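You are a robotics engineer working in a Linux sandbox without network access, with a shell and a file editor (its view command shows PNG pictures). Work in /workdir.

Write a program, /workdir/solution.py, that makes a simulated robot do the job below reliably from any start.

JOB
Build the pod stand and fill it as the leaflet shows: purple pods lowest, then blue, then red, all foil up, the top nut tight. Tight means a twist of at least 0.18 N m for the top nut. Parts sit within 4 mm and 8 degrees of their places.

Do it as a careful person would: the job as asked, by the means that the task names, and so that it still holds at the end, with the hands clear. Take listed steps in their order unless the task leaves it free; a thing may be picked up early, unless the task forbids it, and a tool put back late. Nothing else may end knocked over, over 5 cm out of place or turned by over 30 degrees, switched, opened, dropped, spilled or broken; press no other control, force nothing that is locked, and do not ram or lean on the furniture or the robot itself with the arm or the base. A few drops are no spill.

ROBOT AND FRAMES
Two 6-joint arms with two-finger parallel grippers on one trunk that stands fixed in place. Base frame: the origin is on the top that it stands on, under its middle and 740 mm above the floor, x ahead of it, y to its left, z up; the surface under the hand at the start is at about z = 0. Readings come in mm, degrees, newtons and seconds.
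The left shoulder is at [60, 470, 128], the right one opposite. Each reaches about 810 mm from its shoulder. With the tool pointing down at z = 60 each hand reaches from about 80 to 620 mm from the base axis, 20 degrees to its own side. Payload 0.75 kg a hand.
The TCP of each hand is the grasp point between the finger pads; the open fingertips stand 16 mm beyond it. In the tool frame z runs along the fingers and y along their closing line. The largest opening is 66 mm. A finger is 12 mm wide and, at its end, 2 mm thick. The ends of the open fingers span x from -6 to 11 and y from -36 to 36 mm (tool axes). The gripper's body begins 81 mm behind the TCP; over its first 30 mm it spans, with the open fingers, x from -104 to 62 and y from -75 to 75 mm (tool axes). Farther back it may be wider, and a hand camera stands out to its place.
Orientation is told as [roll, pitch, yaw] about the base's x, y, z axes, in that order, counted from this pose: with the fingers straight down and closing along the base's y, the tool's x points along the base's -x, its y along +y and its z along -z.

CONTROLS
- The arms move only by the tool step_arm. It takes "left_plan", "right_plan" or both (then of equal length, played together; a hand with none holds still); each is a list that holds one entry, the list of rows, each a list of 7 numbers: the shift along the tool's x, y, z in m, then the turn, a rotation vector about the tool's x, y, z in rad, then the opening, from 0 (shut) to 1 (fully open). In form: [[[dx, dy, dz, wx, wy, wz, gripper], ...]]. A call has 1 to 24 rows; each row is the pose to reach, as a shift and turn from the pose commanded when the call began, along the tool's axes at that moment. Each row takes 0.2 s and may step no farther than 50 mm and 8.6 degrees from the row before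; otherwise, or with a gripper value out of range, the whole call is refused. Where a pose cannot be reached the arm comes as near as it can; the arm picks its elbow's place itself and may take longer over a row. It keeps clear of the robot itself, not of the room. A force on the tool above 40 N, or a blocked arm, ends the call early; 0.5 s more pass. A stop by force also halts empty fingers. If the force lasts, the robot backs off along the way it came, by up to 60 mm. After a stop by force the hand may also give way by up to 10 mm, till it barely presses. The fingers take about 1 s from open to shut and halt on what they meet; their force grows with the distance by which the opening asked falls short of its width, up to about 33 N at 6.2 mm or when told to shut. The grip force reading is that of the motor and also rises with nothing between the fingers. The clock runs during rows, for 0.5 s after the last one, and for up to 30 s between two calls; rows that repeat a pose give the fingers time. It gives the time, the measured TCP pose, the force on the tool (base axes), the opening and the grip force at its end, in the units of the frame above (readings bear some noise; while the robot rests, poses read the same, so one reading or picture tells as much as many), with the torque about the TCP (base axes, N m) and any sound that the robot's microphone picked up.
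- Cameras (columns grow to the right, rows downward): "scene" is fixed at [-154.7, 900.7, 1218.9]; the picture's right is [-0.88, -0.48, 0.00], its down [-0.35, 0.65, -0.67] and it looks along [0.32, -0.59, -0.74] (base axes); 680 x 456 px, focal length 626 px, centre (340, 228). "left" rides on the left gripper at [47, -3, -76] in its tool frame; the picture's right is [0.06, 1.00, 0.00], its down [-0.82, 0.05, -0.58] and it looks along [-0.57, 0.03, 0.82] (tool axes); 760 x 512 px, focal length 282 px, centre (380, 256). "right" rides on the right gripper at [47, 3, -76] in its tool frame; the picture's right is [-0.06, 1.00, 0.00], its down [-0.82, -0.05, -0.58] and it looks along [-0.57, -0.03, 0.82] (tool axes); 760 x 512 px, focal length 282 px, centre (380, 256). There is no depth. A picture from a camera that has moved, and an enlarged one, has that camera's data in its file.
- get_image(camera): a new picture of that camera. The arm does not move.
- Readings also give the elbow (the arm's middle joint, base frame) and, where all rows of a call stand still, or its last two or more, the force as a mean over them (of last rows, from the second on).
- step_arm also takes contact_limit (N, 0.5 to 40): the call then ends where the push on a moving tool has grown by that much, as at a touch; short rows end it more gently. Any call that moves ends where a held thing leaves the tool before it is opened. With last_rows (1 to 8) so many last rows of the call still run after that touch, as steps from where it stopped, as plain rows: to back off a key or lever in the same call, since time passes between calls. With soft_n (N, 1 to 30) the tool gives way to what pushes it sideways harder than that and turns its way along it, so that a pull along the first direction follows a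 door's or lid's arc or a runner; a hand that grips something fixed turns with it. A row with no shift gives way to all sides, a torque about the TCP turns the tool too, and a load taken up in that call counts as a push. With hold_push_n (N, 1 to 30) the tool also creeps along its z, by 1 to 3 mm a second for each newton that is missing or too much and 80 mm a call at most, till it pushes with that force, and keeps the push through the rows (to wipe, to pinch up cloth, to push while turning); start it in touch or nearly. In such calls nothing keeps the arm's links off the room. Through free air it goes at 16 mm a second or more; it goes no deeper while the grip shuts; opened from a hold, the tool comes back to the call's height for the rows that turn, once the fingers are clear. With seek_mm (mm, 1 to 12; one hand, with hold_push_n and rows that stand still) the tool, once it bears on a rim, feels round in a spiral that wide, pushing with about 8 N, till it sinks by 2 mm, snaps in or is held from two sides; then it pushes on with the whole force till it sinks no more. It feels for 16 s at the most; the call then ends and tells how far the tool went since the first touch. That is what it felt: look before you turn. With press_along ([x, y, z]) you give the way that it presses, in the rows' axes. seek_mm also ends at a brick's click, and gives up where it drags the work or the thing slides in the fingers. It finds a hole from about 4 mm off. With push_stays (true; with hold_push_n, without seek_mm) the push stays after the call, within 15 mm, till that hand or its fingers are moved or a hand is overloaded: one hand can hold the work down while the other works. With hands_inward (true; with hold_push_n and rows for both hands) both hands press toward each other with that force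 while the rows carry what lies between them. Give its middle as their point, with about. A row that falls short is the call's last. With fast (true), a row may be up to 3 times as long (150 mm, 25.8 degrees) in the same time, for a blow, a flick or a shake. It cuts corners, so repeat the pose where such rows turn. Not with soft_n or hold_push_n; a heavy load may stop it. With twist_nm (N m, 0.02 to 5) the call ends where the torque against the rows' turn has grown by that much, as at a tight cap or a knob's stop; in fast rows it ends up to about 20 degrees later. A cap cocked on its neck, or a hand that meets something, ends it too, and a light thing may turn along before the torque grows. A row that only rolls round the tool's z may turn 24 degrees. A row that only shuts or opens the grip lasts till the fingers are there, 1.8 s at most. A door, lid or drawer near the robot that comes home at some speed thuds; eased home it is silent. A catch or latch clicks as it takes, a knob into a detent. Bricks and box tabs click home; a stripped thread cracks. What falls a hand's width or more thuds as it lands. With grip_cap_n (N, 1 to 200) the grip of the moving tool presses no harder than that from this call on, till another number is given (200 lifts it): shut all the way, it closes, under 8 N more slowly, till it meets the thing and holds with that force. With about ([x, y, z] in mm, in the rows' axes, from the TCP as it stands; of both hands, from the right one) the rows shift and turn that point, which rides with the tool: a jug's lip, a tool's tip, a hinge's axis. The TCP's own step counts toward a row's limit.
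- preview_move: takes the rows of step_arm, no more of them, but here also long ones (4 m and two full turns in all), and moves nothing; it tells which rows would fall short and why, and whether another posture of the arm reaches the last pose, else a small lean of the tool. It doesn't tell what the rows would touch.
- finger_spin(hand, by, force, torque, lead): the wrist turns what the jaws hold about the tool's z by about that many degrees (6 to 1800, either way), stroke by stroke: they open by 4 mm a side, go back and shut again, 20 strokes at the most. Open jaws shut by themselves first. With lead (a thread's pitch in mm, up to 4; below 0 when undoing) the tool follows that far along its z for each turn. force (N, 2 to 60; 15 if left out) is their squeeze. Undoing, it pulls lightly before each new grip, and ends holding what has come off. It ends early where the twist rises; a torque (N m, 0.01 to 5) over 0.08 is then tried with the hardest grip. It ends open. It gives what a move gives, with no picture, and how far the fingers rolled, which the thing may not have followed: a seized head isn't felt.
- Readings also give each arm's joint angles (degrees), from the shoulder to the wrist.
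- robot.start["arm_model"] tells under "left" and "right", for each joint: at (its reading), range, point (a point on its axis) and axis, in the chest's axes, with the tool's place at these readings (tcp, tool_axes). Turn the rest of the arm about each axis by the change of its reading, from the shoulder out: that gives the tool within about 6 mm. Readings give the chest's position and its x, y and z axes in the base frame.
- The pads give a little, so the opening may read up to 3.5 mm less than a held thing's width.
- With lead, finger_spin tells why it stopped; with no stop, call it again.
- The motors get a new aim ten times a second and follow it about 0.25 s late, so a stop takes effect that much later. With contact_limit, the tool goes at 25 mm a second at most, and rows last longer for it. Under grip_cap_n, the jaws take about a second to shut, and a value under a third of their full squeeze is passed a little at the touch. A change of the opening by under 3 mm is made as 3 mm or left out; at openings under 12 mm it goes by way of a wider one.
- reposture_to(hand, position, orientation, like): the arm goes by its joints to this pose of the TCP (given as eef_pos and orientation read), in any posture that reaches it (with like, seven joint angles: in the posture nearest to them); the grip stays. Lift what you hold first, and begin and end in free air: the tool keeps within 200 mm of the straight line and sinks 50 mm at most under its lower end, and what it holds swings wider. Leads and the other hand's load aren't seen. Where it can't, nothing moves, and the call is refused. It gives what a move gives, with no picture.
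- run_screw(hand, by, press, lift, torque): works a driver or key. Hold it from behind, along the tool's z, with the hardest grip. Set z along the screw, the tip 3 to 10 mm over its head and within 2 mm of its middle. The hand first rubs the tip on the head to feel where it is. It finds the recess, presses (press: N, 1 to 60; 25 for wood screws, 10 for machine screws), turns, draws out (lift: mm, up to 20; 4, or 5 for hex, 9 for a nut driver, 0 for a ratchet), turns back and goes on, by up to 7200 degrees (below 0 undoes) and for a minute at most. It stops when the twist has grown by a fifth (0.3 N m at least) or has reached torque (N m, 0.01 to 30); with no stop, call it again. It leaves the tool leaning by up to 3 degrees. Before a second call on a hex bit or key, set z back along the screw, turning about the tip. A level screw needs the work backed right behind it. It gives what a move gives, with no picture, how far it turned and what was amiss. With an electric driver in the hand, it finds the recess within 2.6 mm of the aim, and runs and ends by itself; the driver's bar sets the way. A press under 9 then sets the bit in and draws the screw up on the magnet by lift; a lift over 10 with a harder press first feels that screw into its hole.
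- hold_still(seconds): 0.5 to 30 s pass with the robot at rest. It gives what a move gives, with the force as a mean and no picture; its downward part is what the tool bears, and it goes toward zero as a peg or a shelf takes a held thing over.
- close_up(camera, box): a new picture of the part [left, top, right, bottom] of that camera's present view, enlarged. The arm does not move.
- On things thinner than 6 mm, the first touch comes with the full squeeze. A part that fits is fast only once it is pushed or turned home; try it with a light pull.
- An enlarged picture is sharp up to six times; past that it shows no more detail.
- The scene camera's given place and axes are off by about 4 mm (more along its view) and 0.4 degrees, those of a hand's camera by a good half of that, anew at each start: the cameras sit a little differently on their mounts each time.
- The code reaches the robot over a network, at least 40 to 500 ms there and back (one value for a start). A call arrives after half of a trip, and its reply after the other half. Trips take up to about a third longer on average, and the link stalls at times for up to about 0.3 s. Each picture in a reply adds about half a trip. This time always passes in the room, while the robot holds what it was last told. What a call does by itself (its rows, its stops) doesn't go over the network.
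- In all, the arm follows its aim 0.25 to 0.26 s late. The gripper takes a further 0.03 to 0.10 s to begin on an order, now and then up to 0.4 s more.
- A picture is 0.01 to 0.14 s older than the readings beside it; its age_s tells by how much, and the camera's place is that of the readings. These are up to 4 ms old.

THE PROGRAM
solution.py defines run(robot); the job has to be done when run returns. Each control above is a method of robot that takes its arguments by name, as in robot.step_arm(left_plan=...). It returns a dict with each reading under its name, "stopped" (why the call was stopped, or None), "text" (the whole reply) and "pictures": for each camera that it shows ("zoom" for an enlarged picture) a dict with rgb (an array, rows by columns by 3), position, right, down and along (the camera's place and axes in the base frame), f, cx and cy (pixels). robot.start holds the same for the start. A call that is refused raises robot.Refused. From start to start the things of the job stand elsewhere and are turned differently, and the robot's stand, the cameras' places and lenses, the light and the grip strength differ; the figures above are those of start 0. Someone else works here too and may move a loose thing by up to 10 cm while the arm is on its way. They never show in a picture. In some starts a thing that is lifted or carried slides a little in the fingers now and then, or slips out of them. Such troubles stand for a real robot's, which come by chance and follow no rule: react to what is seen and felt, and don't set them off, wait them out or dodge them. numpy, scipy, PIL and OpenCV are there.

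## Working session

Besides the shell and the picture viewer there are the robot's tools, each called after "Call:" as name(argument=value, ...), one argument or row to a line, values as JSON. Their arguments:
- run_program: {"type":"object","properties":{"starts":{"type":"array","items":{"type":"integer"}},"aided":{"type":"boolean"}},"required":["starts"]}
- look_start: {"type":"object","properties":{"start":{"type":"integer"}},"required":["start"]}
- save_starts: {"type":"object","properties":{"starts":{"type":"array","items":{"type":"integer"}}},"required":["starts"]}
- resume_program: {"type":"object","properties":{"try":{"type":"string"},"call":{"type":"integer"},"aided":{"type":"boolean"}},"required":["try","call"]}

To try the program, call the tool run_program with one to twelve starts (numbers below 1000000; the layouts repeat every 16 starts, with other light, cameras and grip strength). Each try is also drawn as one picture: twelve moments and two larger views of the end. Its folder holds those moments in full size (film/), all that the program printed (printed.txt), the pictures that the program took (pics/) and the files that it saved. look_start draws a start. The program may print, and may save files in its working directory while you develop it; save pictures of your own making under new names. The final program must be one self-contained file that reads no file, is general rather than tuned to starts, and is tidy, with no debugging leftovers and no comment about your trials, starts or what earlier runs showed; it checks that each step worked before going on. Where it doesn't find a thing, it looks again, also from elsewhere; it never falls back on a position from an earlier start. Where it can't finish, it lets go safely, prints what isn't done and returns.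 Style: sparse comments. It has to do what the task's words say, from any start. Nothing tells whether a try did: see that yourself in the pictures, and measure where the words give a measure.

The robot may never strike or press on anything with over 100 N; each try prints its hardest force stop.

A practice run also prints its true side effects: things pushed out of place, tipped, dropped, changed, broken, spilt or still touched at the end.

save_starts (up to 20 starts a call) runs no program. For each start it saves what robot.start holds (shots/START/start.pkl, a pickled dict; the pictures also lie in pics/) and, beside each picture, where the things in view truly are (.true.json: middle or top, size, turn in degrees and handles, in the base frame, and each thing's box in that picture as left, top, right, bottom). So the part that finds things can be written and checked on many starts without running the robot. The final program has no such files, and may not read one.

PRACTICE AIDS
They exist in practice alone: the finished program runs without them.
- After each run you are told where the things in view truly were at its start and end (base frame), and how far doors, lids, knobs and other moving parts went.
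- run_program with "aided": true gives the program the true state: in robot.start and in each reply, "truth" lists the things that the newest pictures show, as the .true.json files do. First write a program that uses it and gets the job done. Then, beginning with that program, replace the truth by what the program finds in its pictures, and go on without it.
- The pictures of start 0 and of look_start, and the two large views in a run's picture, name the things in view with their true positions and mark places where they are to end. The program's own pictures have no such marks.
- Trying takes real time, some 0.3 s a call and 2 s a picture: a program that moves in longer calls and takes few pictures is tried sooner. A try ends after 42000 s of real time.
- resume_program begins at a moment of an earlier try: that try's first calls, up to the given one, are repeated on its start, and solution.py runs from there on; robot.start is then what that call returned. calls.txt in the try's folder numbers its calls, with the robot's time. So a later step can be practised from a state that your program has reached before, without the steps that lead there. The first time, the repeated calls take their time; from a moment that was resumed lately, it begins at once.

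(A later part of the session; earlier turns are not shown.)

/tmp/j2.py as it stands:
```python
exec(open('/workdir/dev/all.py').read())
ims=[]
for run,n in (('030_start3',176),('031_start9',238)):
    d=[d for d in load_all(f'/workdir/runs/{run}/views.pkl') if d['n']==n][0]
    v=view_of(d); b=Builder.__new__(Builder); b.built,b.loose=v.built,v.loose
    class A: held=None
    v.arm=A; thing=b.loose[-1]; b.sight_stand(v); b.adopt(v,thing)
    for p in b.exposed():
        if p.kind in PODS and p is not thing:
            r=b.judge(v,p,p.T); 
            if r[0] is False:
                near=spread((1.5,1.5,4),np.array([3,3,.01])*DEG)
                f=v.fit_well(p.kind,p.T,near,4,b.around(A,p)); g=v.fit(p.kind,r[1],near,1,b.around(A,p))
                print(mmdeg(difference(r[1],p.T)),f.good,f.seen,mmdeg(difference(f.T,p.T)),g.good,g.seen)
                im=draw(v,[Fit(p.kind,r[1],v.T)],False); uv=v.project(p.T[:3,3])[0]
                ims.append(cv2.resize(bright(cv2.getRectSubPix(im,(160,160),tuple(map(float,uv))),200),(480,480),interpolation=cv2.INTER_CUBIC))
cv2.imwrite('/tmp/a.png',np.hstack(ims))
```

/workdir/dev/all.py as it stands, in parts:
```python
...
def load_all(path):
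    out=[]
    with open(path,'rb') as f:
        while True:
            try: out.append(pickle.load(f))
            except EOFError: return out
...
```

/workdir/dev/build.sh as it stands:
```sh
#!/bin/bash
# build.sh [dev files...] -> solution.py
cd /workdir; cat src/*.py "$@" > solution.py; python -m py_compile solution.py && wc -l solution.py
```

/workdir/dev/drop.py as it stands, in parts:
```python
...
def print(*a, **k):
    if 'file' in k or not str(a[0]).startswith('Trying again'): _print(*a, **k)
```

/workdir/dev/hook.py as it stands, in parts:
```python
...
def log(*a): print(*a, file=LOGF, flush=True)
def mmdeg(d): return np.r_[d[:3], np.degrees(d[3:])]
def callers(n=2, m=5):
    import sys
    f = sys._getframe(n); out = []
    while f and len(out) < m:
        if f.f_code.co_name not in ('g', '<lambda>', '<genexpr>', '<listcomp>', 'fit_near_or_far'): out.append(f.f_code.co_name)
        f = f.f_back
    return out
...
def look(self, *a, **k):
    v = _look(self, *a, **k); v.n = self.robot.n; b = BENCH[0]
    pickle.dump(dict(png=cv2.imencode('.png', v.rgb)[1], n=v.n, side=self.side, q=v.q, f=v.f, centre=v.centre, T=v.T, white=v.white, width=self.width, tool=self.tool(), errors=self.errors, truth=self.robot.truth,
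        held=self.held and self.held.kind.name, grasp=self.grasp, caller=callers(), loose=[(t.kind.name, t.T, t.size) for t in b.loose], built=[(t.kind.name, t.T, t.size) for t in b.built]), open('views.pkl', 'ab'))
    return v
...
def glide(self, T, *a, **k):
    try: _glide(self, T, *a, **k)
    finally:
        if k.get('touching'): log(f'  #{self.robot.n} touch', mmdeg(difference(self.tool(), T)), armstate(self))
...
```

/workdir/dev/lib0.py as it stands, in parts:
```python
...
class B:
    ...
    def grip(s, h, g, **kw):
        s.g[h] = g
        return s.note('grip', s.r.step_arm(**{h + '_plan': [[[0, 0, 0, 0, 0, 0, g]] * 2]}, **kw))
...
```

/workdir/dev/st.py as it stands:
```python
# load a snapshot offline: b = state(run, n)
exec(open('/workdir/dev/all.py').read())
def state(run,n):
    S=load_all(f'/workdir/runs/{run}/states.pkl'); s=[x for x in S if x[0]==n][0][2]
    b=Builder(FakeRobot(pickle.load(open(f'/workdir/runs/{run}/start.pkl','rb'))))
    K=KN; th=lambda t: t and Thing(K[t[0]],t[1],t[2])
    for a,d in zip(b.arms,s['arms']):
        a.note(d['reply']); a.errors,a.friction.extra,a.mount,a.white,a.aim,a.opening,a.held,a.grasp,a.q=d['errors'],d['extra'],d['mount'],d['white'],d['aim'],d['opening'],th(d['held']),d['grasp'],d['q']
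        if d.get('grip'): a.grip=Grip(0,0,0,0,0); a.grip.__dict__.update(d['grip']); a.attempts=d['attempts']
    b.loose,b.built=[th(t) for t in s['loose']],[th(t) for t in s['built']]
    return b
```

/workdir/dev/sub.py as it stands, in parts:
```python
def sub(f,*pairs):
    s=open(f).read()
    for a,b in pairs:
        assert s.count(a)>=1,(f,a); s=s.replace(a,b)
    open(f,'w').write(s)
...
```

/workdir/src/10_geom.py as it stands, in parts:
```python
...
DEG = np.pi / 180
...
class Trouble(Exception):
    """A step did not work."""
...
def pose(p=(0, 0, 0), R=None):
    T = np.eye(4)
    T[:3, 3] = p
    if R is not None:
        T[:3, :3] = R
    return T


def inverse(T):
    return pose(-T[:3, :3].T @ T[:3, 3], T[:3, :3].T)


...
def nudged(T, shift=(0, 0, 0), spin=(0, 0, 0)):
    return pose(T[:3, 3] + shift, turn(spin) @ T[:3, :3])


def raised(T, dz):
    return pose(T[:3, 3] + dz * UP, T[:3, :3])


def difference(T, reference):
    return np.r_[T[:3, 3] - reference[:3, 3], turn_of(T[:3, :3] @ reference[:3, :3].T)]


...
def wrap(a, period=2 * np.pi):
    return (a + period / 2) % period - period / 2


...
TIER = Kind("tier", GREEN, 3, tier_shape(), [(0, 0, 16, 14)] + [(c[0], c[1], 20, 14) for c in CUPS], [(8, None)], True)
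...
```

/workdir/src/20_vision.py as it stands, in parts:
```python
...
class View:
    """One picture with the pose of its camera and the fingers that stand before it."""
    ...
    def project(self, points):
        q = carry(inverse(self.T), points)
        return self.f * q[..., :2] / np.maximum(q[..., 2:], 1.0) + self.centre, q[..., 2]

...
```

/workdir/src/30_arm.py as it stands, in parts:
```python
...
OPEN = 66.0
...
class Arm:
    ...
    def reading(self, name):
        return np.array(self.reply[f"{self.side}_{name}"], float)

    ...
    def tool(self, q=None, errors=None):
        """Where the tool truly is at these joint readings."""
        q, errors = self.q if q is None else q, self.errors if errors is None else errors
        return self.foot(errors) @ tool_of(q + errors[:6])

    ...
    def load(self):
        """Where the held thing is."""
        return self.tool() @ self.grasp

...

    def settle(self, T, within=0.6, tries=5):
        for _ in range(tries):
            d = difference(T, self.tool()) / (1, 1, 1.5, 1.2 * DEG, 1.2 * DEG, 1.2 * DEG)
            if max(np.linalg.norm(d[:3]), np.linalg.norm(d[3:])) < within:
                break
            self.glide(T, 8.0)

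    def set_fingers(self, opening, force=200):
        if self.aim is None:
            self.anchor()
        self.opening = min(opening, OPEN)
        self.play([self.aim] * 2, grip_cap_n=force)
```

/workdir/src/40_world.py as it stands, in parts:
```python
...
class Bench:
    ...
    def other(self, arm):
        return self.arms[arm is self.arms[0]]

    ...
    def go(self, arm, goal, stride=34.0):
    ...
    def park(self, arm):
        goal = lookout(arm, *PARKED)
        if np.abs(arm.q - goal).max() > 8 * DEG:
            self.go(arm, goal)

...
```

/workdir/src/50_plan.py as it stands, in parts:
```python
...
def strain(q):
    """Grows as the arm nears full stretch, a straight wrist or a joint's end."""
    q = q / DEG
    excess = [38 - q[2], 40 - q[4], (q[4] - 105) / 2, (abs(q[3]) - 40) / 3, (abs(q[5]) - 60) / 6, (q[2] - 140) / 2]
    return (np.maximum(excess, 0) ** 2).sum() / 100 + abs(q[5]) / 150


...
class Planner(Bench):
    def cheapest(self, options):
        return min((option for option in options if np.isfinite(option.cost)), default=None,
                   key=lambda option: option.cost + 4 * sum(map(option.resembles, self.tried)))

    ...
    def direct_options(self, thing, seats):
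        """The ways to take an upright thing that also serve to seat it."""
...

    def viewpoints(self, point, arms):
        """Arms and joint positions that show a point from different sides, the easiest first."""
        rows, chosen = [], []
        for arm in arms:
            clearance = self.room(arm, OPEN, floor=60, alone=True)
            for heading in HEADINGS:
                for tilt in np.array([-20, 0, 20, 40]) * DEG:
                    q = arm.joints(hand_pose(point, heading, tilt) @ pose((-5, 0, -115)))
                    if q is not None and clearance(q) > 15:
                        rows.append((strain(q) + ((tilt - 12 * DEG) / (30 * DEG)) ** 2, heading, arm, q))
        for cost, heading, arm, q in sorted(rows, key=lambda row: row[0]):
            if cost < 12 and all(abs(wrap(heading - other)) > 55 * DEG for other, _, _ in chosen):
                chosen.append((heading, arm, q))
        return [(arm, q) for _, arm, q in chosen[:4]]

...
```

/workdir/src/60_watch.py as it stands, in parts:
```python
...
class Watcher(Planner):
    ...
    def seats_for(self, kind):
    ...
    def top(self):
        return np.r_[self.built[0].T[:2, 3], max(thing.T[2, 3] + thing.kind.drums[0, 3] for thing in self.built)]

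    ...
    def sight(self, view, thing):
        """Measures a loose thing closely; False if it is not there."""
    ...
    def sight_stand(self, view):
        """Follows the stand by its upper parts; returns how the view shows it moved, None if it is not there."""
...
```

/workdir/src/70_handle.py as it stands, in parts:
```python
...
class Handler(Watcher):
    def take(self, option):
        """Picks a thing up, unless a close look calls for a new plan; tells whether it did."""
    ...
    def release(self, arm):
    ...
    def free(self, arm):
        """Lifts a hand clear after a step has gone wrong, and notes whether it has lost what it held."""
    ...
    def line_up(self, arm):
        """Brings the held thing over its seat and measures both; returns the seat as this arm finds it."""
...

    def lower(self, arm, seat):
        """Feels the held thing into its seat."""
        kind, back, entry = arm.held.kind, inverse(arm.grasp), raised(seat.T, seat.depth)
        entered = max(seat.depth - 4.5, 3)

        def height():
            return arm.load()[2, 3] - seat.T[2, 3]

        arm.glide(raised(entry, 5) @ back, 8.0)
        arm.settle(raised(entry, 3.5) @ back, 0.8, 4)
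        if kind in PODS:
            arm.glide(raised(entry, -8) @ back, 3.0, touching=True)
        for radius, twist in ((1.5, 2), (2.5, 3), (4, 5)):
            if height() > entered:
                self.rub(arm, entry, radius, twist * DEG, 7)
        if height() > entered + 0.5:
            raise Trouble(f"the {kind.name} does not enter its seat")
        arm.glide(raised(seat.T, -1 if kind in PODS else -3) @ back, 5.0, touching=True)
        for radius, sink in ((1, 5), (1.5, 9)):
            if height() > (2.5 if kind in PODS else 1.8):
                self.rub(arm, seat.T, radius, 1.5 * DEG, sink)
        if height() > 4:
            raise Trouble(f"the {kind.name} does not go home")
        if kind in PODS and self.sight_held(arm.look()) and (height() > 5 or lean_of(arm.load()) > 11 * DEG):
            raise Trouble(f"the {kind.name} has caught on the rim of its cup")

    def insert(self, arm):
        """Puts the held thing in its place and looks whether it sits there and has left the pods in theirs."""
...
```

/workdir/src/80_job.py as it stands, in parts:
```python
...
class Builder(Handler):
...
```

```bash
cd /workdir; cat > dev/j1.py <<'E'

# ======== dev: repeat the tier insertion and watch the pods
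RESUME = ('038_start23', 350)
WATCH = [False]; LAST = {}
def watch(b, tag):
    P = b.robot.start['pictures']['scene']; v = View(P, np.ones(3)); uv = v.project(b.top() * (1, 1, 0.5))[0]
    r = b.robot.r.close_up(camera='scene', box=[int(x) for x in np.r_[uv - (66, 44), uv + (66, 44)]])
    tr = r['truth']; tr = tr['things'] if isinstance(tr, dict) else tr
    out = []
    for t in tr:
        c = np.array(t['centre'])
        if np.hypot(*(c - b.top())[:2]) > 90: continue
        key = (t['name'][:5], *np.round((c - b.top())[:2] / 48).astype(int), int(c[2] // 58))
        s = np.r_[c, t['yaw'], t['tilt']]
        if key in LAST:
            d = s - LAST[key]; d[3] = wrap(d[3], 360)
            if np.abs(d[:3]).max() > 1 or abs(d[3]) > 2 or abs(d[4]) > 2: out.append(f'{key[0]}{tuple(int(k) for k in key[1:])} {d}')
        LAST[key] = s
    log(f'WATCH #{b.robot.n} {tag} n={len(tr)}', '; '.join(out))
_p1 = Arm.play
def _play_w(self, aims, **k):
    try: return _p1(self, aims, **k)
    finally:
        if WATCH[0]: watch(BENCH[0], '/'.join(c for c in callers(2, 8) if c not in ('lead', 'follow', 'main', 'run')))
Arm.play = _play_w
def main(b):
    arm = next(a for a in b.arms if a.held)
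    arm.aim = None
    for cycle in range(14):
        log(f'CYCLE {cycle}')
        seat = b.line_up(arm)
        watch(b, 'hover'); WATCH[0] = True
        b.lower(arm, seat)
        thing = b.release(arm)
        WATCH[0] = False
        view = arm.look(); b.sight_stand(view); b.sight(view, thing)
        thing.T = seat.T
        option = b.cheapest(o for o in b.direct_options(thing, b.seats_for(TIER)) if o.arm is arm)
        b.tried = []
        _adopt = b.adopt; b.adopt = lambda *a: False
        for _ in range(3):
            if b.take(option): break
        b.adopt = _adopt
        watch(b, 'taken')
E
dev/build.sh dev/hook.py dev/j1.py
```

```text
2094 solution.py
```

Call:
resume_program(
  try="038_start23",
  call=350,
  aided=true,
)

```text
start 23: the program ran to its end; ended at 1397 s after 498 calls; force stops 0; side effects: none; picture: runs/039_start23/film.png
truly, at the start (base frame, mm): pod tier middle [182.0, 219.0, 7.0], turned 6.0 degrees; ristretto coffee pod middle [477.0, -289.0, 14.0], turned -6.0 degrees; ristretto coffee pod middle [228.0, -79.0, 14.0], turned 137.0 degrees; ristretto coffee pod middle [366.0, -356.0, 14.0], turned -80.0 degrees; ristretto coffee pod middle [71.0, -267.0, 14.0], turned 151.0 degrees; post middle [126.0, 34.0, 37.0], turned -93.0 degrees; pod tier middle [377.0, 459.0, 7.0], turned 16.0 degrees; lungo coffee pod middle [241.0, -394.0, 14.0], turned 96.0 degrees; lungo coffee pod middle [240.0, -476.0, 14.0], turned 132.0 degrees; lungo coffee pod middle [470.0, -19.0, 14.0], turned 79.0 degrees; lungo coffee pod middle [388.0, -143.0, 14.0], turned -120.0 degrees; post middle [571.0, 181.0, 37.0], turned 32.0 degrees; pod tier middle [425.0, 264.0, 7.0], turned -72.0 degrees; decaf coffee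 pod middle [513.0, -476.0, 14.0], turned -174.0 degrees; decaf coffee pod middle [358.0, -482.0, 14.0], turned -173.0 degrees; decaf coffee pod middle [279.0, -269.0, 14.0], turned 22.0 degrees
truly, at the end (base frame, mm): pod tier middle [345.0, 20.0, 81.0], turned 89.0 degrees; ristretto coffee pod middle [344.0, -29.0, 34.0], turned 24.0 degrees; ristretto coffee pod middle [394.0, 20.0, 34.0], turned 110.0 degrees; ristretto coffee pod middle [345.0, 67.0, 34.0], turned -81.0 degrees; ristretto coffee pod middle [296.0, 20.0, 34.0], turned 31.0 degrees; post middle [345.0, 20.0, 125.0], turned -91.0 degrees; pod tier middle [526.0, 145.0, 7.0], turned -165.0 degrees; lungo coffee pod middle [298.0, 22.0, 98.0], turned 150.0 degrees; lungo coffee pod middle [347.0, 66.0, 96.0], turned 74.0 degrees; lungo coffee pod middle [345.0, -28.0, 97.0], turned 102.0 degrees; lungo coffee pod middle [392.0, 19.0, 92.0], turned -128.0 degrees; post middle [345.0, 20.0, 67.0], turned -1.0 degrees; pod tier middle [345.0, 20.0, 23.0], turned -91.0 degrees; decaf coffee pod middle [513.0, -476.0, 14.0], turned -174.0 degrees; decaf coffee pod middle [358.0, -482.0, 14.0], turned -173.0 degrees; decaf coffee pod middle [279.0, -269.0, 14.0], turned 22.0 degrees
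The stand is built and filled, and its nut is tight.
```

```bash
cd /workdir; grep "WATCH\|CYCLE\|rub\|touch\|raised\|Error\|TROUBLE" runs/039_start23/log.txt | sed 's/  */ /g; s/\. / /g; s/\.\]/]/g; s/\[ /[/g' | grep -v 'n=[0-9]* $' | cut -c1-260 | head -120
```

```text
CYCLE 0
WATCH #356 glide/glide/settle/lower n=16 pod t(0, 0, 2) [2 2 -3 0 1]
WATCH #357 glide/glide/settle/lower n=16 pod t(0, 0, 2) [-2 -1 0 0 0]
WATCH #358 glide/glide/settle/lower n=16 pod t(0, 0, 2) [1 0 2 0 -1]
WATCH #359 rub/lower/<module>/_run_code n=16 pod t(0, 0, 2) [2 1 -12 0 0]
 #359 rub r 1.5 [1.3 0.8 -7.9 -0.1 0.1 0.2] w 32.9 gf 28.2 F [5.7 -9.7 1.7] M [5 7 -9]
WATCH #360 glide/glide/lower n=16 post(0, 0, 2) [-1 -2 0 0 -1]; pod t(0, 0, 2) [-1 -2 -20 0 1]
 #360 touch [0.3 -1.5 4.5 -0.5 -0.5 -0 ] w 32.9 gf 28.0 F [3.1 -3.6 10.6] M [26 21 -5]
WATCH #376 taken n=16 pod t(0, 0, 3) [1 1 10 0 1]
CYCLE 1
WATCH #378 hover n=16 pod t(0, 0, 3) [-1 -2 -10 0 0]
WATCH #379 glide/glide/lower n=16 pod t(0, 0, 3) [1 0 -8 0 0]
WATCH #382 rub/lower/<module>/_run_code n=16 pod t(0, 0, 2) [-1 3 22 1 0]
 #382 rub r 1.5 [0.1 1.9 -8.4 0.3 0.3 0.3] w 32.9 gf 27.8 F [1.2 -5.3 -0.9] M [-1 -4 5]
WATCH #383 glide/glide/lower n=16 post(0, 0, 2) [1 -2 0 0 -2]; pod t(0, 0, 2) [1 -3 -22 -1 1]
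 #383 touch [1.2 -1 2.5 -0.3 -0.1 -0 ] w 32.9 gf 27.9 F [2.5 -4 8.7] M [17 19 3]
WATCH #396 taken n=16 pod t(0, 0, 1) [-1 1 0 -3 0]; pod t(0, 0, 3) [0 3 18 -2 4]; lungo(-1, 0, 1) [0 6 6 20 50]; lungo(0, 1, 1) [3 1 0 -12 0]; lungo(0, -1, 1) [-2 3 6 23 50]; lungo(1, 0, 1) [0 -2 0 -25 0]
CYCLE 2
WATCH #398 hover n=16 pod t(0, 0, 3) [-1 -4 -5 1 1]
WATCH #399 glide/glide/lower n=16 pod t(0, 0, 3) [1 -1 -12 -3 -6]
WATCH #400 glide/glide/settle/lower n=16 pod t(0, 0, 2) [-1 0 33 -2 0]
WATCH #402 glide/glide/settle/lower n=16 pod t(0, 0, 2) [2 0 1 0 0]
WATCH #404 rub/lower/<module>/_run_code n=16 pod t(0, 0, 2) [-1 2 -11 0 0]
 #404 rub r 1.5 [-0.5 1.6 -8.2 0.1 0.3 0.1] w 35.1 gf 27.9 F [3.7 -8.6 1 ] M [8 1 4]
WATCH #405 glide/glide/lower n=16 pod t(0, 0, 2) [0 -1 -22 0 0]
 #405 touch [-0.1 0.4 2.9 -0.1 -0.1 -0.1] w 35.1 gf 28.6 F [1.1 -0.5 4.3] M [11 12 -5]
WATCH #419 taken n=16 pod t(0, 0, 3) [-2 4 18 0 1]; lungo(-1, 0, 1) [-2 1 0 -1 0]
CYCLE 3
WATCH #421 hover n=16 pod t(0, 0, 3) [-1 1 -11 -1 -1]
WATCH #422 glide/glide/lower n=16 pod t(0, 0, 3) [5 -4 -6 0 0]
WATCH #423 glide/glide/settle/lower n=16 pod t(0, 0, 2) [0 -1 33 -1 0]
WATCH #424 rub/lower/<module>/_run_code n=16 pod t(0, 0, 2) [0 1 -10 0 0]; lungo(-1, 0, 1) [2 -1 0 0 -1]
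 #424 rub r 1.5 [-0.9 0.5 -6.2 -0 0.2 0.3] w 32.9 gf 27.9 F [4.8 -9.2 2.3] M [6 -1 6]
WATCH #425 glide/glide/lower n=16 post(0, 0, 2) [2 -1 0 0 1]; pod t(0, 0, 2) [2 -2 -22 0 1]; lungo(0, -1, 1) [2 -1 -1 1 1]
 #425 touch [1.1 -0.7 4.5 -0.6 -0.3 0.1] w 32.9 gf 27.5 F [1.6 -4.7 11 ] M [23 22 4]
WATCH #426 set_fingers/release/<module>/_run_code/_run_module_as_main n=16 post(0, 0, 2) [-2 -1 0 1 1]; pod t(0, 0, 2) [-2 -1 0 2 2]; lungo(-1, 0, 1) [-3 0 -1 -1 0]; lungo(0, 1, 1) [-2 0 0 0 0]
WATCH #427 glide/glide/withdraw/release n=16 post(0, 0, 2) [0 2 0 0 -2]; pod t(0, 0, 2) [0 2 -1 0 -3]; lungo(-1, 0, 1) [2 1 0 2 0]
WATCH #439 taken n=16 pod t(0, 0, 3) [-2 2 16 3 1]; lungo(0, -1, 1) [2 -2 0 3 0]
CYCLE 4
WATCH #442 hover n=16 pod t(0, 0, 3) [-2 -1 -7 87 1]
WATCH #443 glide/glide/lower n=16 pod t(0, 0, 3) [3 -2 -11 1 -2]
WATCH #444 glide/glide/settle/lower n=16 pod t(0, 0, 2) [1 -1 34 88 0]
WATCH #445 glide/glide/settle/lower n=16 pod t(0, 0, 2) [1 2 -2 1 0]
WATCH #448 rub/lower/<module>/_run_code n=16 pod t(0, 0, 2) [2 2 -9 -1 0]
 #448 rub r 1.5 [0.9 1.9 -6.2 0.1 0.2 0.1] w 33.3 gf 27.5 F [1.6 -2.7 -1.3] M [-8 -3 -5]
WATCH #449 glide/glide/lower n=16 post(0, 0, 2) [0 -2 0 -1 -1]; pod t(0, 0, 2) [-1 -3 -24 1 1]
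 #449 touch [0.8 -1 3.4 -0.5 0.1 0.2] w 33.3 gf 27.8 F [1.7 -2.6 6.4] M [15 12 1]
WATCH #463 taken n=16 pod t(0, 0, 3) [-2 1 20 0 1]
CYCLE 5
WATCH #465 hover n=16 pod t(0, 0, 3) [2 1 -8 0 0]
WATCH #466 glide/glide/lower n=16 pod t(0, 0, 2) [0 0 33 -1 0]
WATCH #467 glide/glide/settle/lower n=16 pod t(0, 0, 2) [-1 0 -3 0 1]
WATCH #470 rub/lower/<module>/_run_code n=16 pod t(0, 0, 2) [0 0 -11 0 0]
 #470 rub r 1.5 [-1 0.2 -8.4 0.4 0.3 -0.1] w 32.6 gf 27.6 F [1.5 -4.7 -1.3] M [-7 -5 3]
WATCH #471 glide/glide/lower n=16 pod t(0, 0, 1) [1 -2 0 0 2]; post(0, 0, 2) [2 -3 0 0 1]; pod t(0, 0, 2) [2 -2 -19 0 1]; lungo(-1, 0, 1) [1 -2 1 0 -1]; lungo(0, -1, 1) [1 -2 -1 1 -1]
 #471 touch [1.2 -2.4 4.9 -0.2 -0.3 0 ] w 32.6 gf 27.9 F [1.7 -3.1 11.1] M [25 24 2]
 #472 rub r 1 [0.4 -1.4 1.6 -0.7 -0.3 0 ] w 32.6 gf 28.4 F [0.4 -2.7 5.3] M [16 3 8]
WATCH #473 set_fingers/release/<module>/_run_code/_run_module_as_main n=16 post(0, 0, 2) [-1 2 0 1 -1]; pod t(0, 0, 2) [-1 2 -1 1 -1]; lungo(-1, 0, 1) [-2 -2 0 -7 9]; lungo(0, 1, 1) [-2 1 5 13 31]; lungo(1, 0, 1) [0 3 1 1 -1]
WATCH #488 taken n=16 pod t(0, 0, 3) [-3 1 3 1 0]
CYCLE 6
WATCH #490 hover n=16 pod t(0, 0, 3) [1 0 -5 0 -1]
WATCH #491 glide/glide/lower n=16 pod t(0, 0, 2) [-1 0 33 0 0]
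WATCH #492 glide/glide/settle/lower n=16 pod t(0, 0, 3) [0 -2 -10 0 0]
WATCH #496 rub/lower/<module>/_run_code n=16 pod t(0, 0, 2) [1 1 -12 0 0]
 #496 rub r 1.5 [-0.2 0.9 -9.5 0.1 0.2 0 ] w 31.1 gf 28.0 F [3 -7 -1.2] M [7 -1 6]
WATCH #497 glide/glide/lower n=16 pod t(0, 0, 2) [0 -2 -21 0 1]
 #497 touch [0 -1 2.7 -0.6 -0 -0 ] w 31.1 gf 27.9 F [0.7 -0.8 5.2] M [17 8 0]
WATCH #510 taken n=16 pod t(0, 0, 3) [-1 1 18 0 1]
CYCLE 7
WATCH #512 hover n=16 pod t(0, 0, 3) [1 0 -8 1 0]
WATCH #513 glide/glide/lower n=16 pod t(0, 0, 3) [2 0 -10 0 -1]
WATCH #514 glide/glide/settle/lower n=16 pod t(0, 0, 3) [-3 -1 0 -1 0]
WATCH #515 glide/glide/settle/lower n=16 pod t(0, 0, 2) [0 0 33 0 0]
WATCH #518 rub/lower/<module>/_run_code n=16 pod t(0, 0, 2) [0 0 -12 1 0]
 #518 rub r 1.5 [-0.2 0.5 -7.8 -0 0.1 0.2] w 32.2 gf 28.3 F [5.1 -8.9 0.3] M [1 1 6]
WATCH #519 glide/glide/lower n=16 post(0, 0, 2) [1 -2 0 -1 1]; pod t(0, 0, 2) [1 -2 -21 -1 1]
 #519 touch [1 -1.7 3.5 -0.5 -0.3 -0.1] w 32.2 gf 28.3 F [2.1 -4.5 9.7] M [23 23 4]
WATCH #520 set_fingers/release/<module>/_run_code/_run_module_as_main n=16 post(0, 0, 2) [-1 2 0 0 -1]
WATCH #536 taken n=16 pod t(0, 0, 3) [0 0 14 0 3]; lungo(0, -1, 1) [-3 -1 0 -3 -10]
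CYCLE 8
WATCH #538 hover n=16 pod t(0, 0, 3) [2 0 -3 0 1]
WATCH #539 glide/glide/lower n=16 pod t(0, 0, 2) [0 2 33 0 0]
WATCH #541 rub/lower/<module>/_run_code n=16 pod t(0, 0, 2) [1 0 -11 0 0]
 #541 rub r 1.5 [0.4 0 -7.7 0.2 -0.2 -0 ] w 32.9 gf 28.4 F [3.2 -7.8 0.4] M [-4 -4 7]
WATCH #542 glide/glide/lower n=16 post(0, 0, 2) [2 -1 0 1 1]; pod t(0, 0, 2) [2 -1 -21 0 1]; lungo(-1, 0, 1) [1 -2 1 1 0]; lungo(0, -1, 1) [2 -1 -1 0 1]
 #542 touch [2.3 -0.6 3.8 -0.4 -0.4 0.3] w 32.9 gf 28.0 F [-0.4 -0.9 5.5] M [17 11 1]
WATCH #543 set_fingers/release/<module>/_run_code/_run_module_as_main n=16 post(0, 0, 2) [-2 1 0 0 -1]; pod t(0, 0, 2) [-3 1 -1 3 -1]; lungo(-1, 0, 1) [-2 1 -1 0 0]; lungo(0, 1, 1) [-2 1 0 1 0]; lungo(1, 0, 1) [-2 1 1 0 -1]
WATCH #559 taken n=16 pod t(0, 0, 3) [-1 1 4 2 -3]
CYCLE 9
WATCH #561 hover n=16 pod t(0, 0, 3) [0 -1 -6 -1 0]
WATCH #562 glide/glide/lower n=16 pod t(0, 0, 3) [1 -1 -10 0 0]
WATCH #563 glide/glide/settle/lower n=16 pod t(0, 0, 2) [0 0 32 -2 0]
WATCH #566 rub/lower/<module>/_run_code n=16 pod t(0, 0, 2) [1 0 -9 0 0]
 #566 rub r 1.5 [1.3 -1.1 -5.2 -0.2 -0.1 0.1] w 32.6 gf 28.2 F [4.6 -10.7 1.6] M [2 8 9]
WATCH #567 glide/glide/lower n=16 pod t(0, 0, 2) [0 0 -25 0 0]
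 #567 touch [0.6 -1.3 2.6 -0.1 -0.2 0.1] w 32.6 gf 28.0 F [1.6 -2.3 6.2] M [9 13 -5]
WATCH #582 taken n=16 pod t(0, 0, 3) [-1 3 17 0 0]
CYCLE 10
WATCH #584 hover n=16 pod t(0, 0, 3) [2 -3 -4 0 0]
WATCH #585 glide/glide/lower n=16 pod t(0, 0, 3) [-1 1 -12 0 -1]
WATCH #586 glide/glide/settle/lower n=16 pod t(0, 0, 2) [1 0 34 0 0]
WATCH #587 rub/lower/<module>/_run_code n=16 pod t(0, 0, 2) [-1 -1 -12 0 0]
 #587 rub r 1.5 [-0.8 -1.8 -8.1 -0 -0.2 0.1] w 33.3 gf 26.3 F [2.4 -6.4 0.1] M [3 0 5]
WATCH #588 glide/glide/lower n=16 pod t(0, 0, 2) [2 -1 -21 0 1]
 #588 touch [0.9 -2.1 4 -0.2 -0.2 0.1] w 33.3 gf 27.2 F [-0.1 1.1 5.6] M [20 7 -4]
WATCH #589 set_fingers/release/<module>/_run_code/_run_module_as_main n=16 pod t(0, 0, 2) [-1 2 -1 0 -1]; lungo(-1, 0, 1) [0 2 0 0 1]
WATCH #602 taken n=16 pod t(0, 0, 3) [-1 0 15 0 1]
CYCLE 11
WATCH #604 hover n=16 pod t(0, 0, 3) [-1 -1 -7 0 0]
WATCH #605 glide/glide/lower n=16 pod t(0, 0, 3) [1 0 -8 0 -1]
WATCH #606 glide/glide/settle/lower n=16 pod t(0, 0, 2) [0 1 34 0 0]
WATCH #609 rub/lower/<module>/_run_code n=16 pod t(0, 0, 2) [-1 0 -11 0 0]
 #609 rub r 1.5 [-0.5 0.7 -7.8 0.2 0.2 0.1] w 32.2 gf 27.6 F [1.9 -4.4 0 ] M [1 0 3]
WATCH #610 glide/glide/lower n=16 pod t(0, 0, 2) [0 0 -23 0 1]
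 #610 touch [-0.1 0.1 2.3 -0.2 -0.1 0.1] w 32.2 gf 27.5 F [0.5 -1.1 4.8] M [7 10 -7]
WATCH #623 taken n=16 pod t(0, 0, 3) [3 2 18 0 1]
CYCLE 12
WATCH #626 hover n=16 pod t(0, 0, 3) [-4 -2 -6 89 0]
WATCH #627 glide/glide/lower n=16 pod t(0, 0, 3) [0 -1 -10 1 -1]
WATCH #628 glide/glide/settle/lower n=16 pod t(0, 0, 3) [0 0 -2 0 1]
```

```bash
cd /workdir; cp -r src bak/src_ctx6
cat dev/sub.py; python3 - <<'E'
import sys; sys.path.insert(0,'dev')
from sub import *
sub('src/30_arm.py',("def settle(self, T, within=0.6, tries=5):","def settle(self, T, within, tries, **options):"),("            self.glide(T, 8.0)\n","            self.glide(T, 8.0, **options)\n"))
sub('src/70_handle.py',("""            raise Trouble(f"the {kind.name} does not go home")
""","""            raise Trouble(f"the {kind.name} does not go home")
        self.ease(arm, raised(seat.T, height()) @ back)
"""),("""    def lower(self, arm, seat):""",'''    def ease(self, arm, H):
        """Takes the load off the stand, which would spring back and toss the pods when the fingers open."""
        arm.settle(raised(H, 0.7), 0.8, 5, touching=True)

    def lower(self, arm, seat):'''))
E
python3 - <<'E'
s=open('/workdir/dev/j1.py').read()
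i=s.index('def main(b):')
open('/workdir/dev/watch.py','w').write(s[:i].replace("RESUME = ('038_start23', 350)\n",""))
open('/workdir/dev/j2.py','w').write('''
RESUME = ('038_start23', 350)
def main(b):
    arm = next(a for a in b.arms if a.held)
    arm.aim = None
    seat = b.line_up(arm)
    b.lower(arm, seat); back = inverse(arm.grasp)
    for cycle in range(40):
        log(f'CYCLE {cycle}')
        watch(b, 'before')
        log('OFF', mmdeg(difference(arm.load(), seat.T)), arm.reading('force'))
        arm.set_fingers(arm.grip.leaving)
        watch(b, 'RELEASE')
        arm.settle(seat.T @ back, 0.6, 6)
        arm.set_fingers(0)
        arm.grasp = inverse(arm.tool()) @ seat.T; back = inverse(arm.grasp)
        arm.glide(raised(seat.T, 20) @ back, 5.0, touching=True)
        arm.glide(raised(seat.T, -3) @ back, 5.0, touching=True)
        if cycle < 26: b.ease(arm, raised(seat.T, arm.load()[2, 3] - seat.T[2, 3]) @ back)
    b.release(arm)
''')
E
dev/build.sh dev/hook.py dev/watch.py dev/j2.py
```

```text
def sub(f,*pairs):
    s=open(f).read()
    for a,b in pairs:
        assert s.count(a)>=1,(f,a); s=s.replace(a,b)
    open(f,'w').write(s)
def between(f,a,b,new):
    s=open(f).read(); i=s.index(a); j=s.index(b,i) if b else len(s); open(f,'w').write(s[:i]+new+s[j:])
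2099 solution.py
```

Call:
resume_program(
  try="038_start23",
  call=350,
  aided=true,
)

```text
start 23: the program ran to its end; ended at 1324 s after 461 calls; force stops 0; side effects: none; picture: runs/040_start23/film.png
truly, at the start (base frame, mm): pod tier middle [182.0, 219.0, 7.0], turned 6.0 degrees; ristretto coffee pod middle [477.0, -289.0, 14.0], turned -6.0 degrees; ristretto coffee pod middle [228.0, -79.0, 14.0], turned 137.0 degrees; ristretto coffee pod middle [366.0, -356.0, 14.0], turned -80.0 degrees; ristretto coffee pod middle [71.0, -267.0, 14.0], turned 151.0 degrees; post middle [126.0, 34.0, 37.0], turned -93.0 degrees; pod tier middle [377.0, 459.0, 7.0], turned 16.0 degrees; lungo coffee pod middle [241.0, -394.0, 14.0], turned 96.0 degrees; lungo coffee pod middle [240.0, -476.0, 14.0], turned 132.0 degrees; lungo coffee pod middle [470.0, -19.0, 14.0], turned 79.0 degrees; lungo coffee pod middle [388.0, -143.0, 14.0], turned -120.0 degrees; post middle [571.0, 181.0, 37.0], turned 32.0 degrees; pod tier middle [425.0, 264.0, 7.0], turned -72.0 degrees; decaf coffee pod middle [513.0, -476.0, 14.0], turned -174.0 degrees; decaf coffee pod middle [358.0, -482.0, 14.0], turned -173.0 degrees; decaf coffee pod middle [279.0, -269.0, 14.0], turned 22.0 degrees
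truly, at the end (base frame, mm): pod tier middle [346.0, 19.0, 81.0], turned 90.0 degrees; ristretto coffee pod middle [344.0, -29.0, 34.0], turned 24.0 degrees; ristretto coffee pod middle [394.0, 20.0, 34.0], turned 110.0 degrees; ristretto coffee pod middle [345.0, 67.0, 34.0], turned -81.0 degrees; ristretto coffee pod middle [296.0, 20.0, 34.0], turned 31.0 degrees; post middle [345.0, 20.0, 125.0], turned -90.0 degrees; pod tier middle [345.0, 20.0, 139.0], turned -90.0 degrees; lungo coffee pod middle [298.0, 19.0, 92.0], turned 145.0 degrees; lungo coffee pod middle [346.0, 67.0, 92.0], turned 73.0 degrees; lungo coffee pod middle [346.0, -28.0, 92.0], turned 76.0 degrees; lungo coffee pod middle [393.0, 19.0, 92.0], turned -104.0 degrees; post middle [345.0, 20.0, 67.0], turned 0.0 degrees; pod tier middle [345.0, 20.0, 23.0], turned -91.0 degrees; decaf coffee pod middle [513.0, -476.0, 14.0], turned -174.0 degrees; decaf coffee pod middle [358.0, -482.0, 14.0], turned -173.0 degrees; decaf coffee pod middle [279.0, -269.0, 14.0], turned 22.0 degrees
The stand is built and filled, and its nut is tight.
```

```bash
cd /workdir; ls runs | tail -3; grep -n "def ease" -A3 src/70_handle.py; grep "RELEASE\|^OFF\|raised\|Error\|TROUBLE\|WATCH.*before" runs/040_start23/log.txt | sed 's/  */ /g; s/\. / /g; s/\.\]/]/g; s/\[ /[/g' | grep -v 'n=[0-9]* $' | cut -c1-220 | head -120
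```

```text
038_start28
039_start23
040_start23
163:    def ease(self, arm, H):
164-        """Takes the load off the stand, which would spring back and toss the pods when the fingers open."""
165-        arm.settle(raised(H, 0.7), 0.8, 5, touching=True)
166-
OFF [-0.7 0.2 1.8 0.2 -0.2 -0.1] [4.5 -6.5 0.8]
WATCH #370 before n=16 pod t(0, 0, 2) [2 0 1 0 0]
OFF [-0.3 -0 0.4 0.1 0.2 0.2] [-4.5 8.8 -3.6]
WATCH #384 before n=16 post(0, 0, 2) [3 0 0 0 1]; pod t(0, 0, 2) [2 0 1 -1 2]; lungo(1, 0, 1) [2 0 -1 -1 1]
OFF [0.7 0.8 0 -0 -0 0 ] [-3.3 7.2 -1.2]
WATCH #385 RELEASE n=16 post(0, 0, 2) [-3 0 0 1 -1]; pod t(0, 0, 2) [-3 0 -1 3 -2]; lungo(0, 1, 1) [-2 0 0 0 -1]; lungo(0, -1, 1) [-2 0 0 0 -1]; lungo(1, 0, 1) [-2 0 0 1 -1]
WATCH #397 before n=16 post(0, 0, 2) [2 0 1 -1 2]; pod t(0, 0, 2) [2 0 2 -3 0]
OFF [0.4 0.1 1.9 0 0 0.2] [4.3 -5.5 1.1]
WATCH #398 RELEASE n=16 post(0, 0, 2) [-2 0 -1 1 -2]; pod t(0, 0, 2) [-2 0 -2 1 0]
WATCH #405 before n=16 lungo(1, 0, 1) [2 -1 -1 0 1]
OFF [0.1 -0.7 0.5 -0.4 -0.1 -0.1] [0.7 -0.9 6.5]
WATCH #406 RELEASE n=16 lungo(-1, 0, 1) [-2 0 0 2 -1]; lungo(0, 1, 1) [1 2 0 -1 -1]; lungo(0, -1, 1) [0 -1 1 -3 -1]
OFF [-0.3 -0.2 0.4 -0 0.1 -0.1] [-3.4 6.4 -2.3]
OFF [-0.2 0 0.9 0.1 0.1 0.2] [-4.7 8.4 -2.6]
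OFF [-0 -0.2 0.5 0 0 0.1] [-3.5 3.2 -0.9]
OFF [-0.5 -0.1 1 -0 0.1 -0 ] [0.2 1 -4.1]
OFF [0.1 -0.8 0.9 -0.3 -0 -0.1] [1.4 -1.1 -0.5]
OFF [-0.5 0.1 0.5 -0 0.1 -0 ] [3.9 -9.7 0.7]
WATCH #487 before n=16 pod t(0, 0, 2) [1 -1 2 0 1]
OFF [0.8 -0.3 1.7 0.1 -0.1 0 ] [-1.7 3.6 -1.4]
WATCH #488 RELEASE n=16 pod t(0, 0, 2) [0 0 -2 0 -1]
OFF [-0.1 -0.3 0.1 0.2 -0.1 -0.2] [-4.4 8.3 -0.4]
OFF [-0.1 0.5 -0 0.2 0.1 0 ] [-3.5 7.8 -0.8]
OFF [-0 0 0.2 0.1 0 -0.2] [-2.2 5.2 -2.3]
WATCH #518 before n=16 pod t(0, 0, 2) [0 -1 2 -1 4]; lungo(-1, 0, 1) [0 1 0 3 0]; lungo(0, 1, 1) [0 0 0 3 0]
OFF [-0.3 -0.3 1 -0.1 -0 -0.2] [0.6 0.2 9.7]
WATCH #519 RELEASE n=16 pod t(0, 0, 2) [0 0 -2 1 -4]
WATCH #528 before n=16 pod t(0, 0, 2) [2 -2 1 -1 1]
OFF [0.1 -0.7 -0.3 -0.3 -0.1 -0 ] [0.8 -3.1 9.2]
WATCH #529 RELEASE n=16 post(0, 0, 2) [-2 1 0 1 -1]; pod t(0, 0, 2) [-1 2 -1 1 -1]
OFF [-0.1 0.5 0.1 -0 0.3 0 ] [-6.3 7.6 -2.5]
WATCH #541 before n=16 post(0, 0, 2) [2 -1 0 1 1]
OFF [0.2 0.2 0.1 0.2 -0.1 0.3] [4.4 -7.5 -0.4]
WATCH #542 RELEASE n=16 post(0, 0, 2) [-2 0 0 0 -1]
WATCH #552 before n=16 pod t(0, 0, 2) [0 1 2 -1 1]
OFF [0.5 -0.2 1.4 0.1 -0.1 0.1] [4.9 -8.5 0.4]
WATCH #553 RELEASE n=16 pod t(0, 0, 2) [-1 0 -2 1 -1]
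OFF [-0.7 -0.3 0.7 -0 0.1 -0 ] [2.9 -5.4 -0.9]
OFF [-0.3 0.1 0.4 0.1 0.1 -0 ] [-2.6 2.3 -4.1]
OFF [-0.2 0.6 0 0.1 0.2 0.1] [0.6 -2.5 -1.1]
WATCH #600 before n=16 pod t(0, 0, 2) [0 -2 1 -1 1]
OFF [0.4 -0.4 1.2 0.1 0 0 ] [-3.9 5.8 -1.9]
OFF [-0.1 0 0.8 0.1 0.1 -0 ] [4.4 -5.6 0.4]
WATCH #623 before n=16 pod t(0, 0, 2) [0 0 2 0 1]
OFF [0.7 0.2 1.9 -0.1 -0.3 0.1] [-3.3 5.6 -1 ]
WATCH #624 RELEASE n=16 pod t(0, 0, 2) [0 0 -2 0 -1]
WATCH #629 before n=16 pod t(0, 0, 2) [0 -1 2 0 1]
OFF [-0.4 -0.1 2.1 0 0 0.1] [-0.8 2.9 -4.8]
WATCH #630 RELEASE n=16 pod t(0, 0, 2) [1 0 -2 0 -1]
OFF [0.8 0.1 0.5 -0.1 -0.3 0.1] [0.3 -1.1 7.3]
OFF [0.9 -0.4 0.4 -0.5 -0.3 0.1] [1.6 -3.5 9.5]
OFF [0.5 -0.2 0.1 -0.2 -0.5 -0.1] [2.1 -3 11.7]
OFF [1 -1.3 0.4 -0.6 -0.6 -0.3] [1.6 -3.1 11.2]
OFF [-0 -1.8 0.4 -0.2 -0.4 -0.2] [3 -3.6 10 ]
OFF [-0.2 -0.6 0.3 -0.3 -0.1 -0.1] [0.5 0 5.4]
OFF [1 -0.2 0.3 0.1 -0.2 -0.1] [-0.5 0 5.1]
WATCH #681 RELEASE n=16 post(0, 0, 2) [-1 -2 0 0 0]; pod t(0, 0, 2) [-2 -2 1 0 3]
WATCH #690 before n=16 post(0, 0, 2) [0 2 0 0 1]; pod t(0, 0, 2) [1 3 0 0 -1]
OFF [-0 -0.2 0.3 -0.5 -0.1 0.1] [-0.1 0.7 4.2]
WATCH #691 RELEASE n=16 pod t(0, 0, 2) [0 -2 -1 -1 -3]
OFF [0.7 -1.1 0.3 -0.4 0 -0.1] [0 -2.2 4.7]
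OFF [0.9 -1.8 0.2 -0.6 -0.1 0.1] [2.4 -4.9 8.6]
OFF [0.7 -0.2 0.1 -0.3 -0.2 -0 ] [0.9 -0.8 4.4]
WATCH #714 RELEASE n=16 post(0, 0, 2) [0 -2 0 0 -1]; pod t(0, 0, 2) [0 -2 0 -1 -2]
WATCH #718 before n=16 pod t(0, 0, 2) [-2 1 0 1 3]
OFF [0 -0.3 0.1 -0.3 -0.3 -0.2] [2.8 -3.7 8.6]
WATCH #719 RELEASE n=16 post(0, 0, 2) [-1 -2 0 0 -1]
WATCH #722 before n=16 post(0, 0, 2) [1 2 0 0 1]
OFF [0.4 -0.4 0 -0.5 -0.4 0.1] [-0.5 0 7.3]
WATCH #723 RELEASE n=16 pod t(0, 0, 2) [2 -1 0 0 -3]
```

```bash
cd /workdir; python3 - <<'E'
import sys; sys.path.insert(0,'dev')
from sub import *
sub('src/50_plan.py',("def viewpoints(self, point, arms):","def viewpoints(self, point, arms, tilts=(-20, 0, 20, 40), distance=115):"),
("for tilt in np.array([-20, 0, 20, 40]) * DEG:","for tilt in np.array(tilts) * DEG:"),
("pose((-5, 0, -115))","pose((-5, 0, -distance))"),
("((tilt - 12 * DEG) / (30 * DEG)) ** 2, heading","((tilt / DEG - np.mean(tilts)) / 30) ** 2, heading"))
E
python3 - <<'E'
exec(open('/workdir/dev/st.py').read())
import re
for run in ('038_start23','038_start22'):
  ns=[x[0] for x in load_all(f'/workdir/runs/{run}/states.pkl')]
  for n in (ns[15],ns[27],ns[-1]):
    b=state(run,n); print(run,n,len(b.built),b.top())
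    for arm,q in b.viewpoints(b.top()*(1,1,.45),b.arms,(40,50,60),150):
        T=arm.tool(q); print('  ',arm.side,T[:3,3].round(),'tilt',round(np.degrees(np.arccos(-T[2,2]))),'heading',round(np.degrees(np.arctan2(T[1,2],T[0,2]))),(q/DEG).round(),round(strain(q),1))
E
```

```text
038_start23 219 8 [344.45  23.65  88.  ]
   right [344. -69. 158.] tilt 40 heading 90 [ 46.  11.  99.  35.  47. -66.] 0.4
   right [264. -23. 158.] tilt 40 heading 30 [ 78.  12.  99. -44.  48.  70.] 0.5
   left [344. 116. 158.] tilt 40 heading -90 [-40.   5. 107. -39.  48.  72.] 0.5
   left [264.  70. 158.] tilt 40 heading -30 [-76.   3. 110.  43.  43. -71.] 0.5
038_start23 361 14 [344.45  23.5  146.  ]
   right [320. -66. 184.] tilt 40 heading 75 [ 53.   4. 104.  20.  38. -37.] 0.3
   left [320. 113. 184.] tilt 40 heading -75 [-47.  -3. 112. -27.  38.  44.] 0.3
   right [255.  -0. 184.] tilt 40 heading 15 [ 82.  19.  83. -44.  66.  80.] 0.7
   right [423. -55. 166.] tilt 50 heading 135 [ 35.  49.  39.  45. 101. -94.] 1.0
038_start23 543 21 [344.22  21.1  240.3 ]
   right [298. -59. 226.] tilt 40 heading 60 [ 62.  -1. 101.  -5.  40.   2.] 0.0
   left [298. 101. 226.] tilt 40 heading -60 [-58.  -8. 108.  -1.  38.   3.] 0.0
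   right [391. -59. 226.] tilt 40 heading 120 [ 39.  29.  58.  35.  88. -81.] 0.7
   right [252.  21. 226.] tilt 40 heading 0 [ 84.  30.  57. -44.  88.  84.] 0.7
038_start22 197 7 [350.42  21.82  74.  ]
   right [350. -71. 151.] tilt 40 heading 90 [ 44.  11. 101.  40.  46. -66.] 0.5
   left [270.  68. 151.] tilt 40 heading -30 [-73.   4. 110.  40.  45. -66.] 0.5
   right [270. -24. 151.] tilt 40 heading 30 [ 76.  11. 101. -40.  46.  72.] 0.5
   left [350. 114. 151.] tilt 40 heading -90 [-38.   7. 106. -43.  51.  77.] 0.6
038_start22 323 13 [350.19  20.32 132.  ]
   left [326. 110. 178.] tilt 40 heading -75 [-45.  -1. 111. -32.  41.  50.] 0.3
   right [326. -69. 178.] tilt 40 heading 75 [ 51.   3. 106.  26.  36. -38.] 0.4
   left [261.  44. 178.] tilt 40 heading -15 [-78.  11.  95.  40.  63. -78.] 0.6
   right [416. -45. 178.] tilt 40 heading 135 [ 37.  46.  37.  40. 100. -89.] 0.8
038_start22 523 21 [349.69  20.03 240.3 ]
   right [303. -60. 226.] tilt 40 heading 60 [ 60.  -1. 102.  -0.  40.   3.] 0.0
   left [303. 100. 226.] tilt 40 heading -60 [-55.  -7. 108.  -6.  42.   9.] 0.1
   right [396. -60. 226.] tilt 40 heading 120 [ 37.  29.  59.  40.  87. -80.] 0.6
   left [257.  20. 226.] tilt 40 heading 0 [-81.  20.  72.  39.  85. -83.] 0.7
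```

```bash
cd /workdir; cat > dev/toss.py <<'E'

# ======== dev: bends the stand before a release so that pods are tossed
TOSS = TOSS if 'TOSS' in globals() else {13: 1, 19: 1}
def tilted(b):
    P = b.robot.start['pictures']['scene']; uv = View(P, np.ones(3)).project(b.top() * (1, 1, 0.5))[0]
    r = b.robot.r.close_up(camera='scene', box=[int(x) for x in np.r_[uv - (66, 44), uv + (66, 44)]]); b.robot.n += 1
    tr = r['truth']; tr = tr['things'] if isinstance(tr, dict) else tr
    return [(t['name'][:5], t['centre'], t['tilt']) for t in tr if 'coffee' in t['name'] and t['tilt'] > 8]
_release = Builder.release
def release_toss(self, arm):
    n = len(self.built)
    if TOSS.get(n) and 'insert' in callers(1, 4):
        TOSS[n] -= 1; H = arm.tool(); rng = np.random.default_rng(self.robot.n); before = len(tilted(self))
        for k in range(14):
            a = rng.uniform(0, 7); r = 3.5 + 0.3 * k + n / 13
            arm.settle(nudged(H, (r * np.cos(a), r * np.sin(a), -1)), 1.0, 2, touching=True)
            arm.set_fingers(arm.grip.leaving + 8)
            T = tilted(self); log(f'TOSS #{self.robot.n} {r:.1f}', T)
            arm.settle(H, 0.8, 4); arm.set_fingers(0)
            if len(T) > before: break
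    return _release(self, arm)
Builder.release = release_toss
E
cat > dev/k1.py <<'E'

# ======== dev: side views of the stand
def side_views(b):
    log('TILTED', tilted(b))
    for tilts, d in (((40, 50, 60), 150), ((50, 60, 70), 170)):
        for arm, q in b.viewpoints(b.top() * (1, 1, .45), b.arms, tilts, d):
            try:
                b.park(b.other(arm)); arm.opening = OPEN; b.go(arm, q)
                v = arm.look(); log(f'SIDE #{v.n}', tilts)
            except Trouble as e: log('SIDE failed', e); b.free(arm)
_insert = Builder.insert
def insert_k(self, arm):
    _insert(self, arm)
    if len(self.built) in (8, 14, 20): side_views(self)
Builder.insert = insert_k
_tighten = Builder.tighten
def tighten_k(self):
    _tighten(self); side_views(self)
Builder.tighten = tighten_k
E
dev/build.sh dev/hook.py dev/toss.py dev/k1.py
```

```text
2096 solution.py
```

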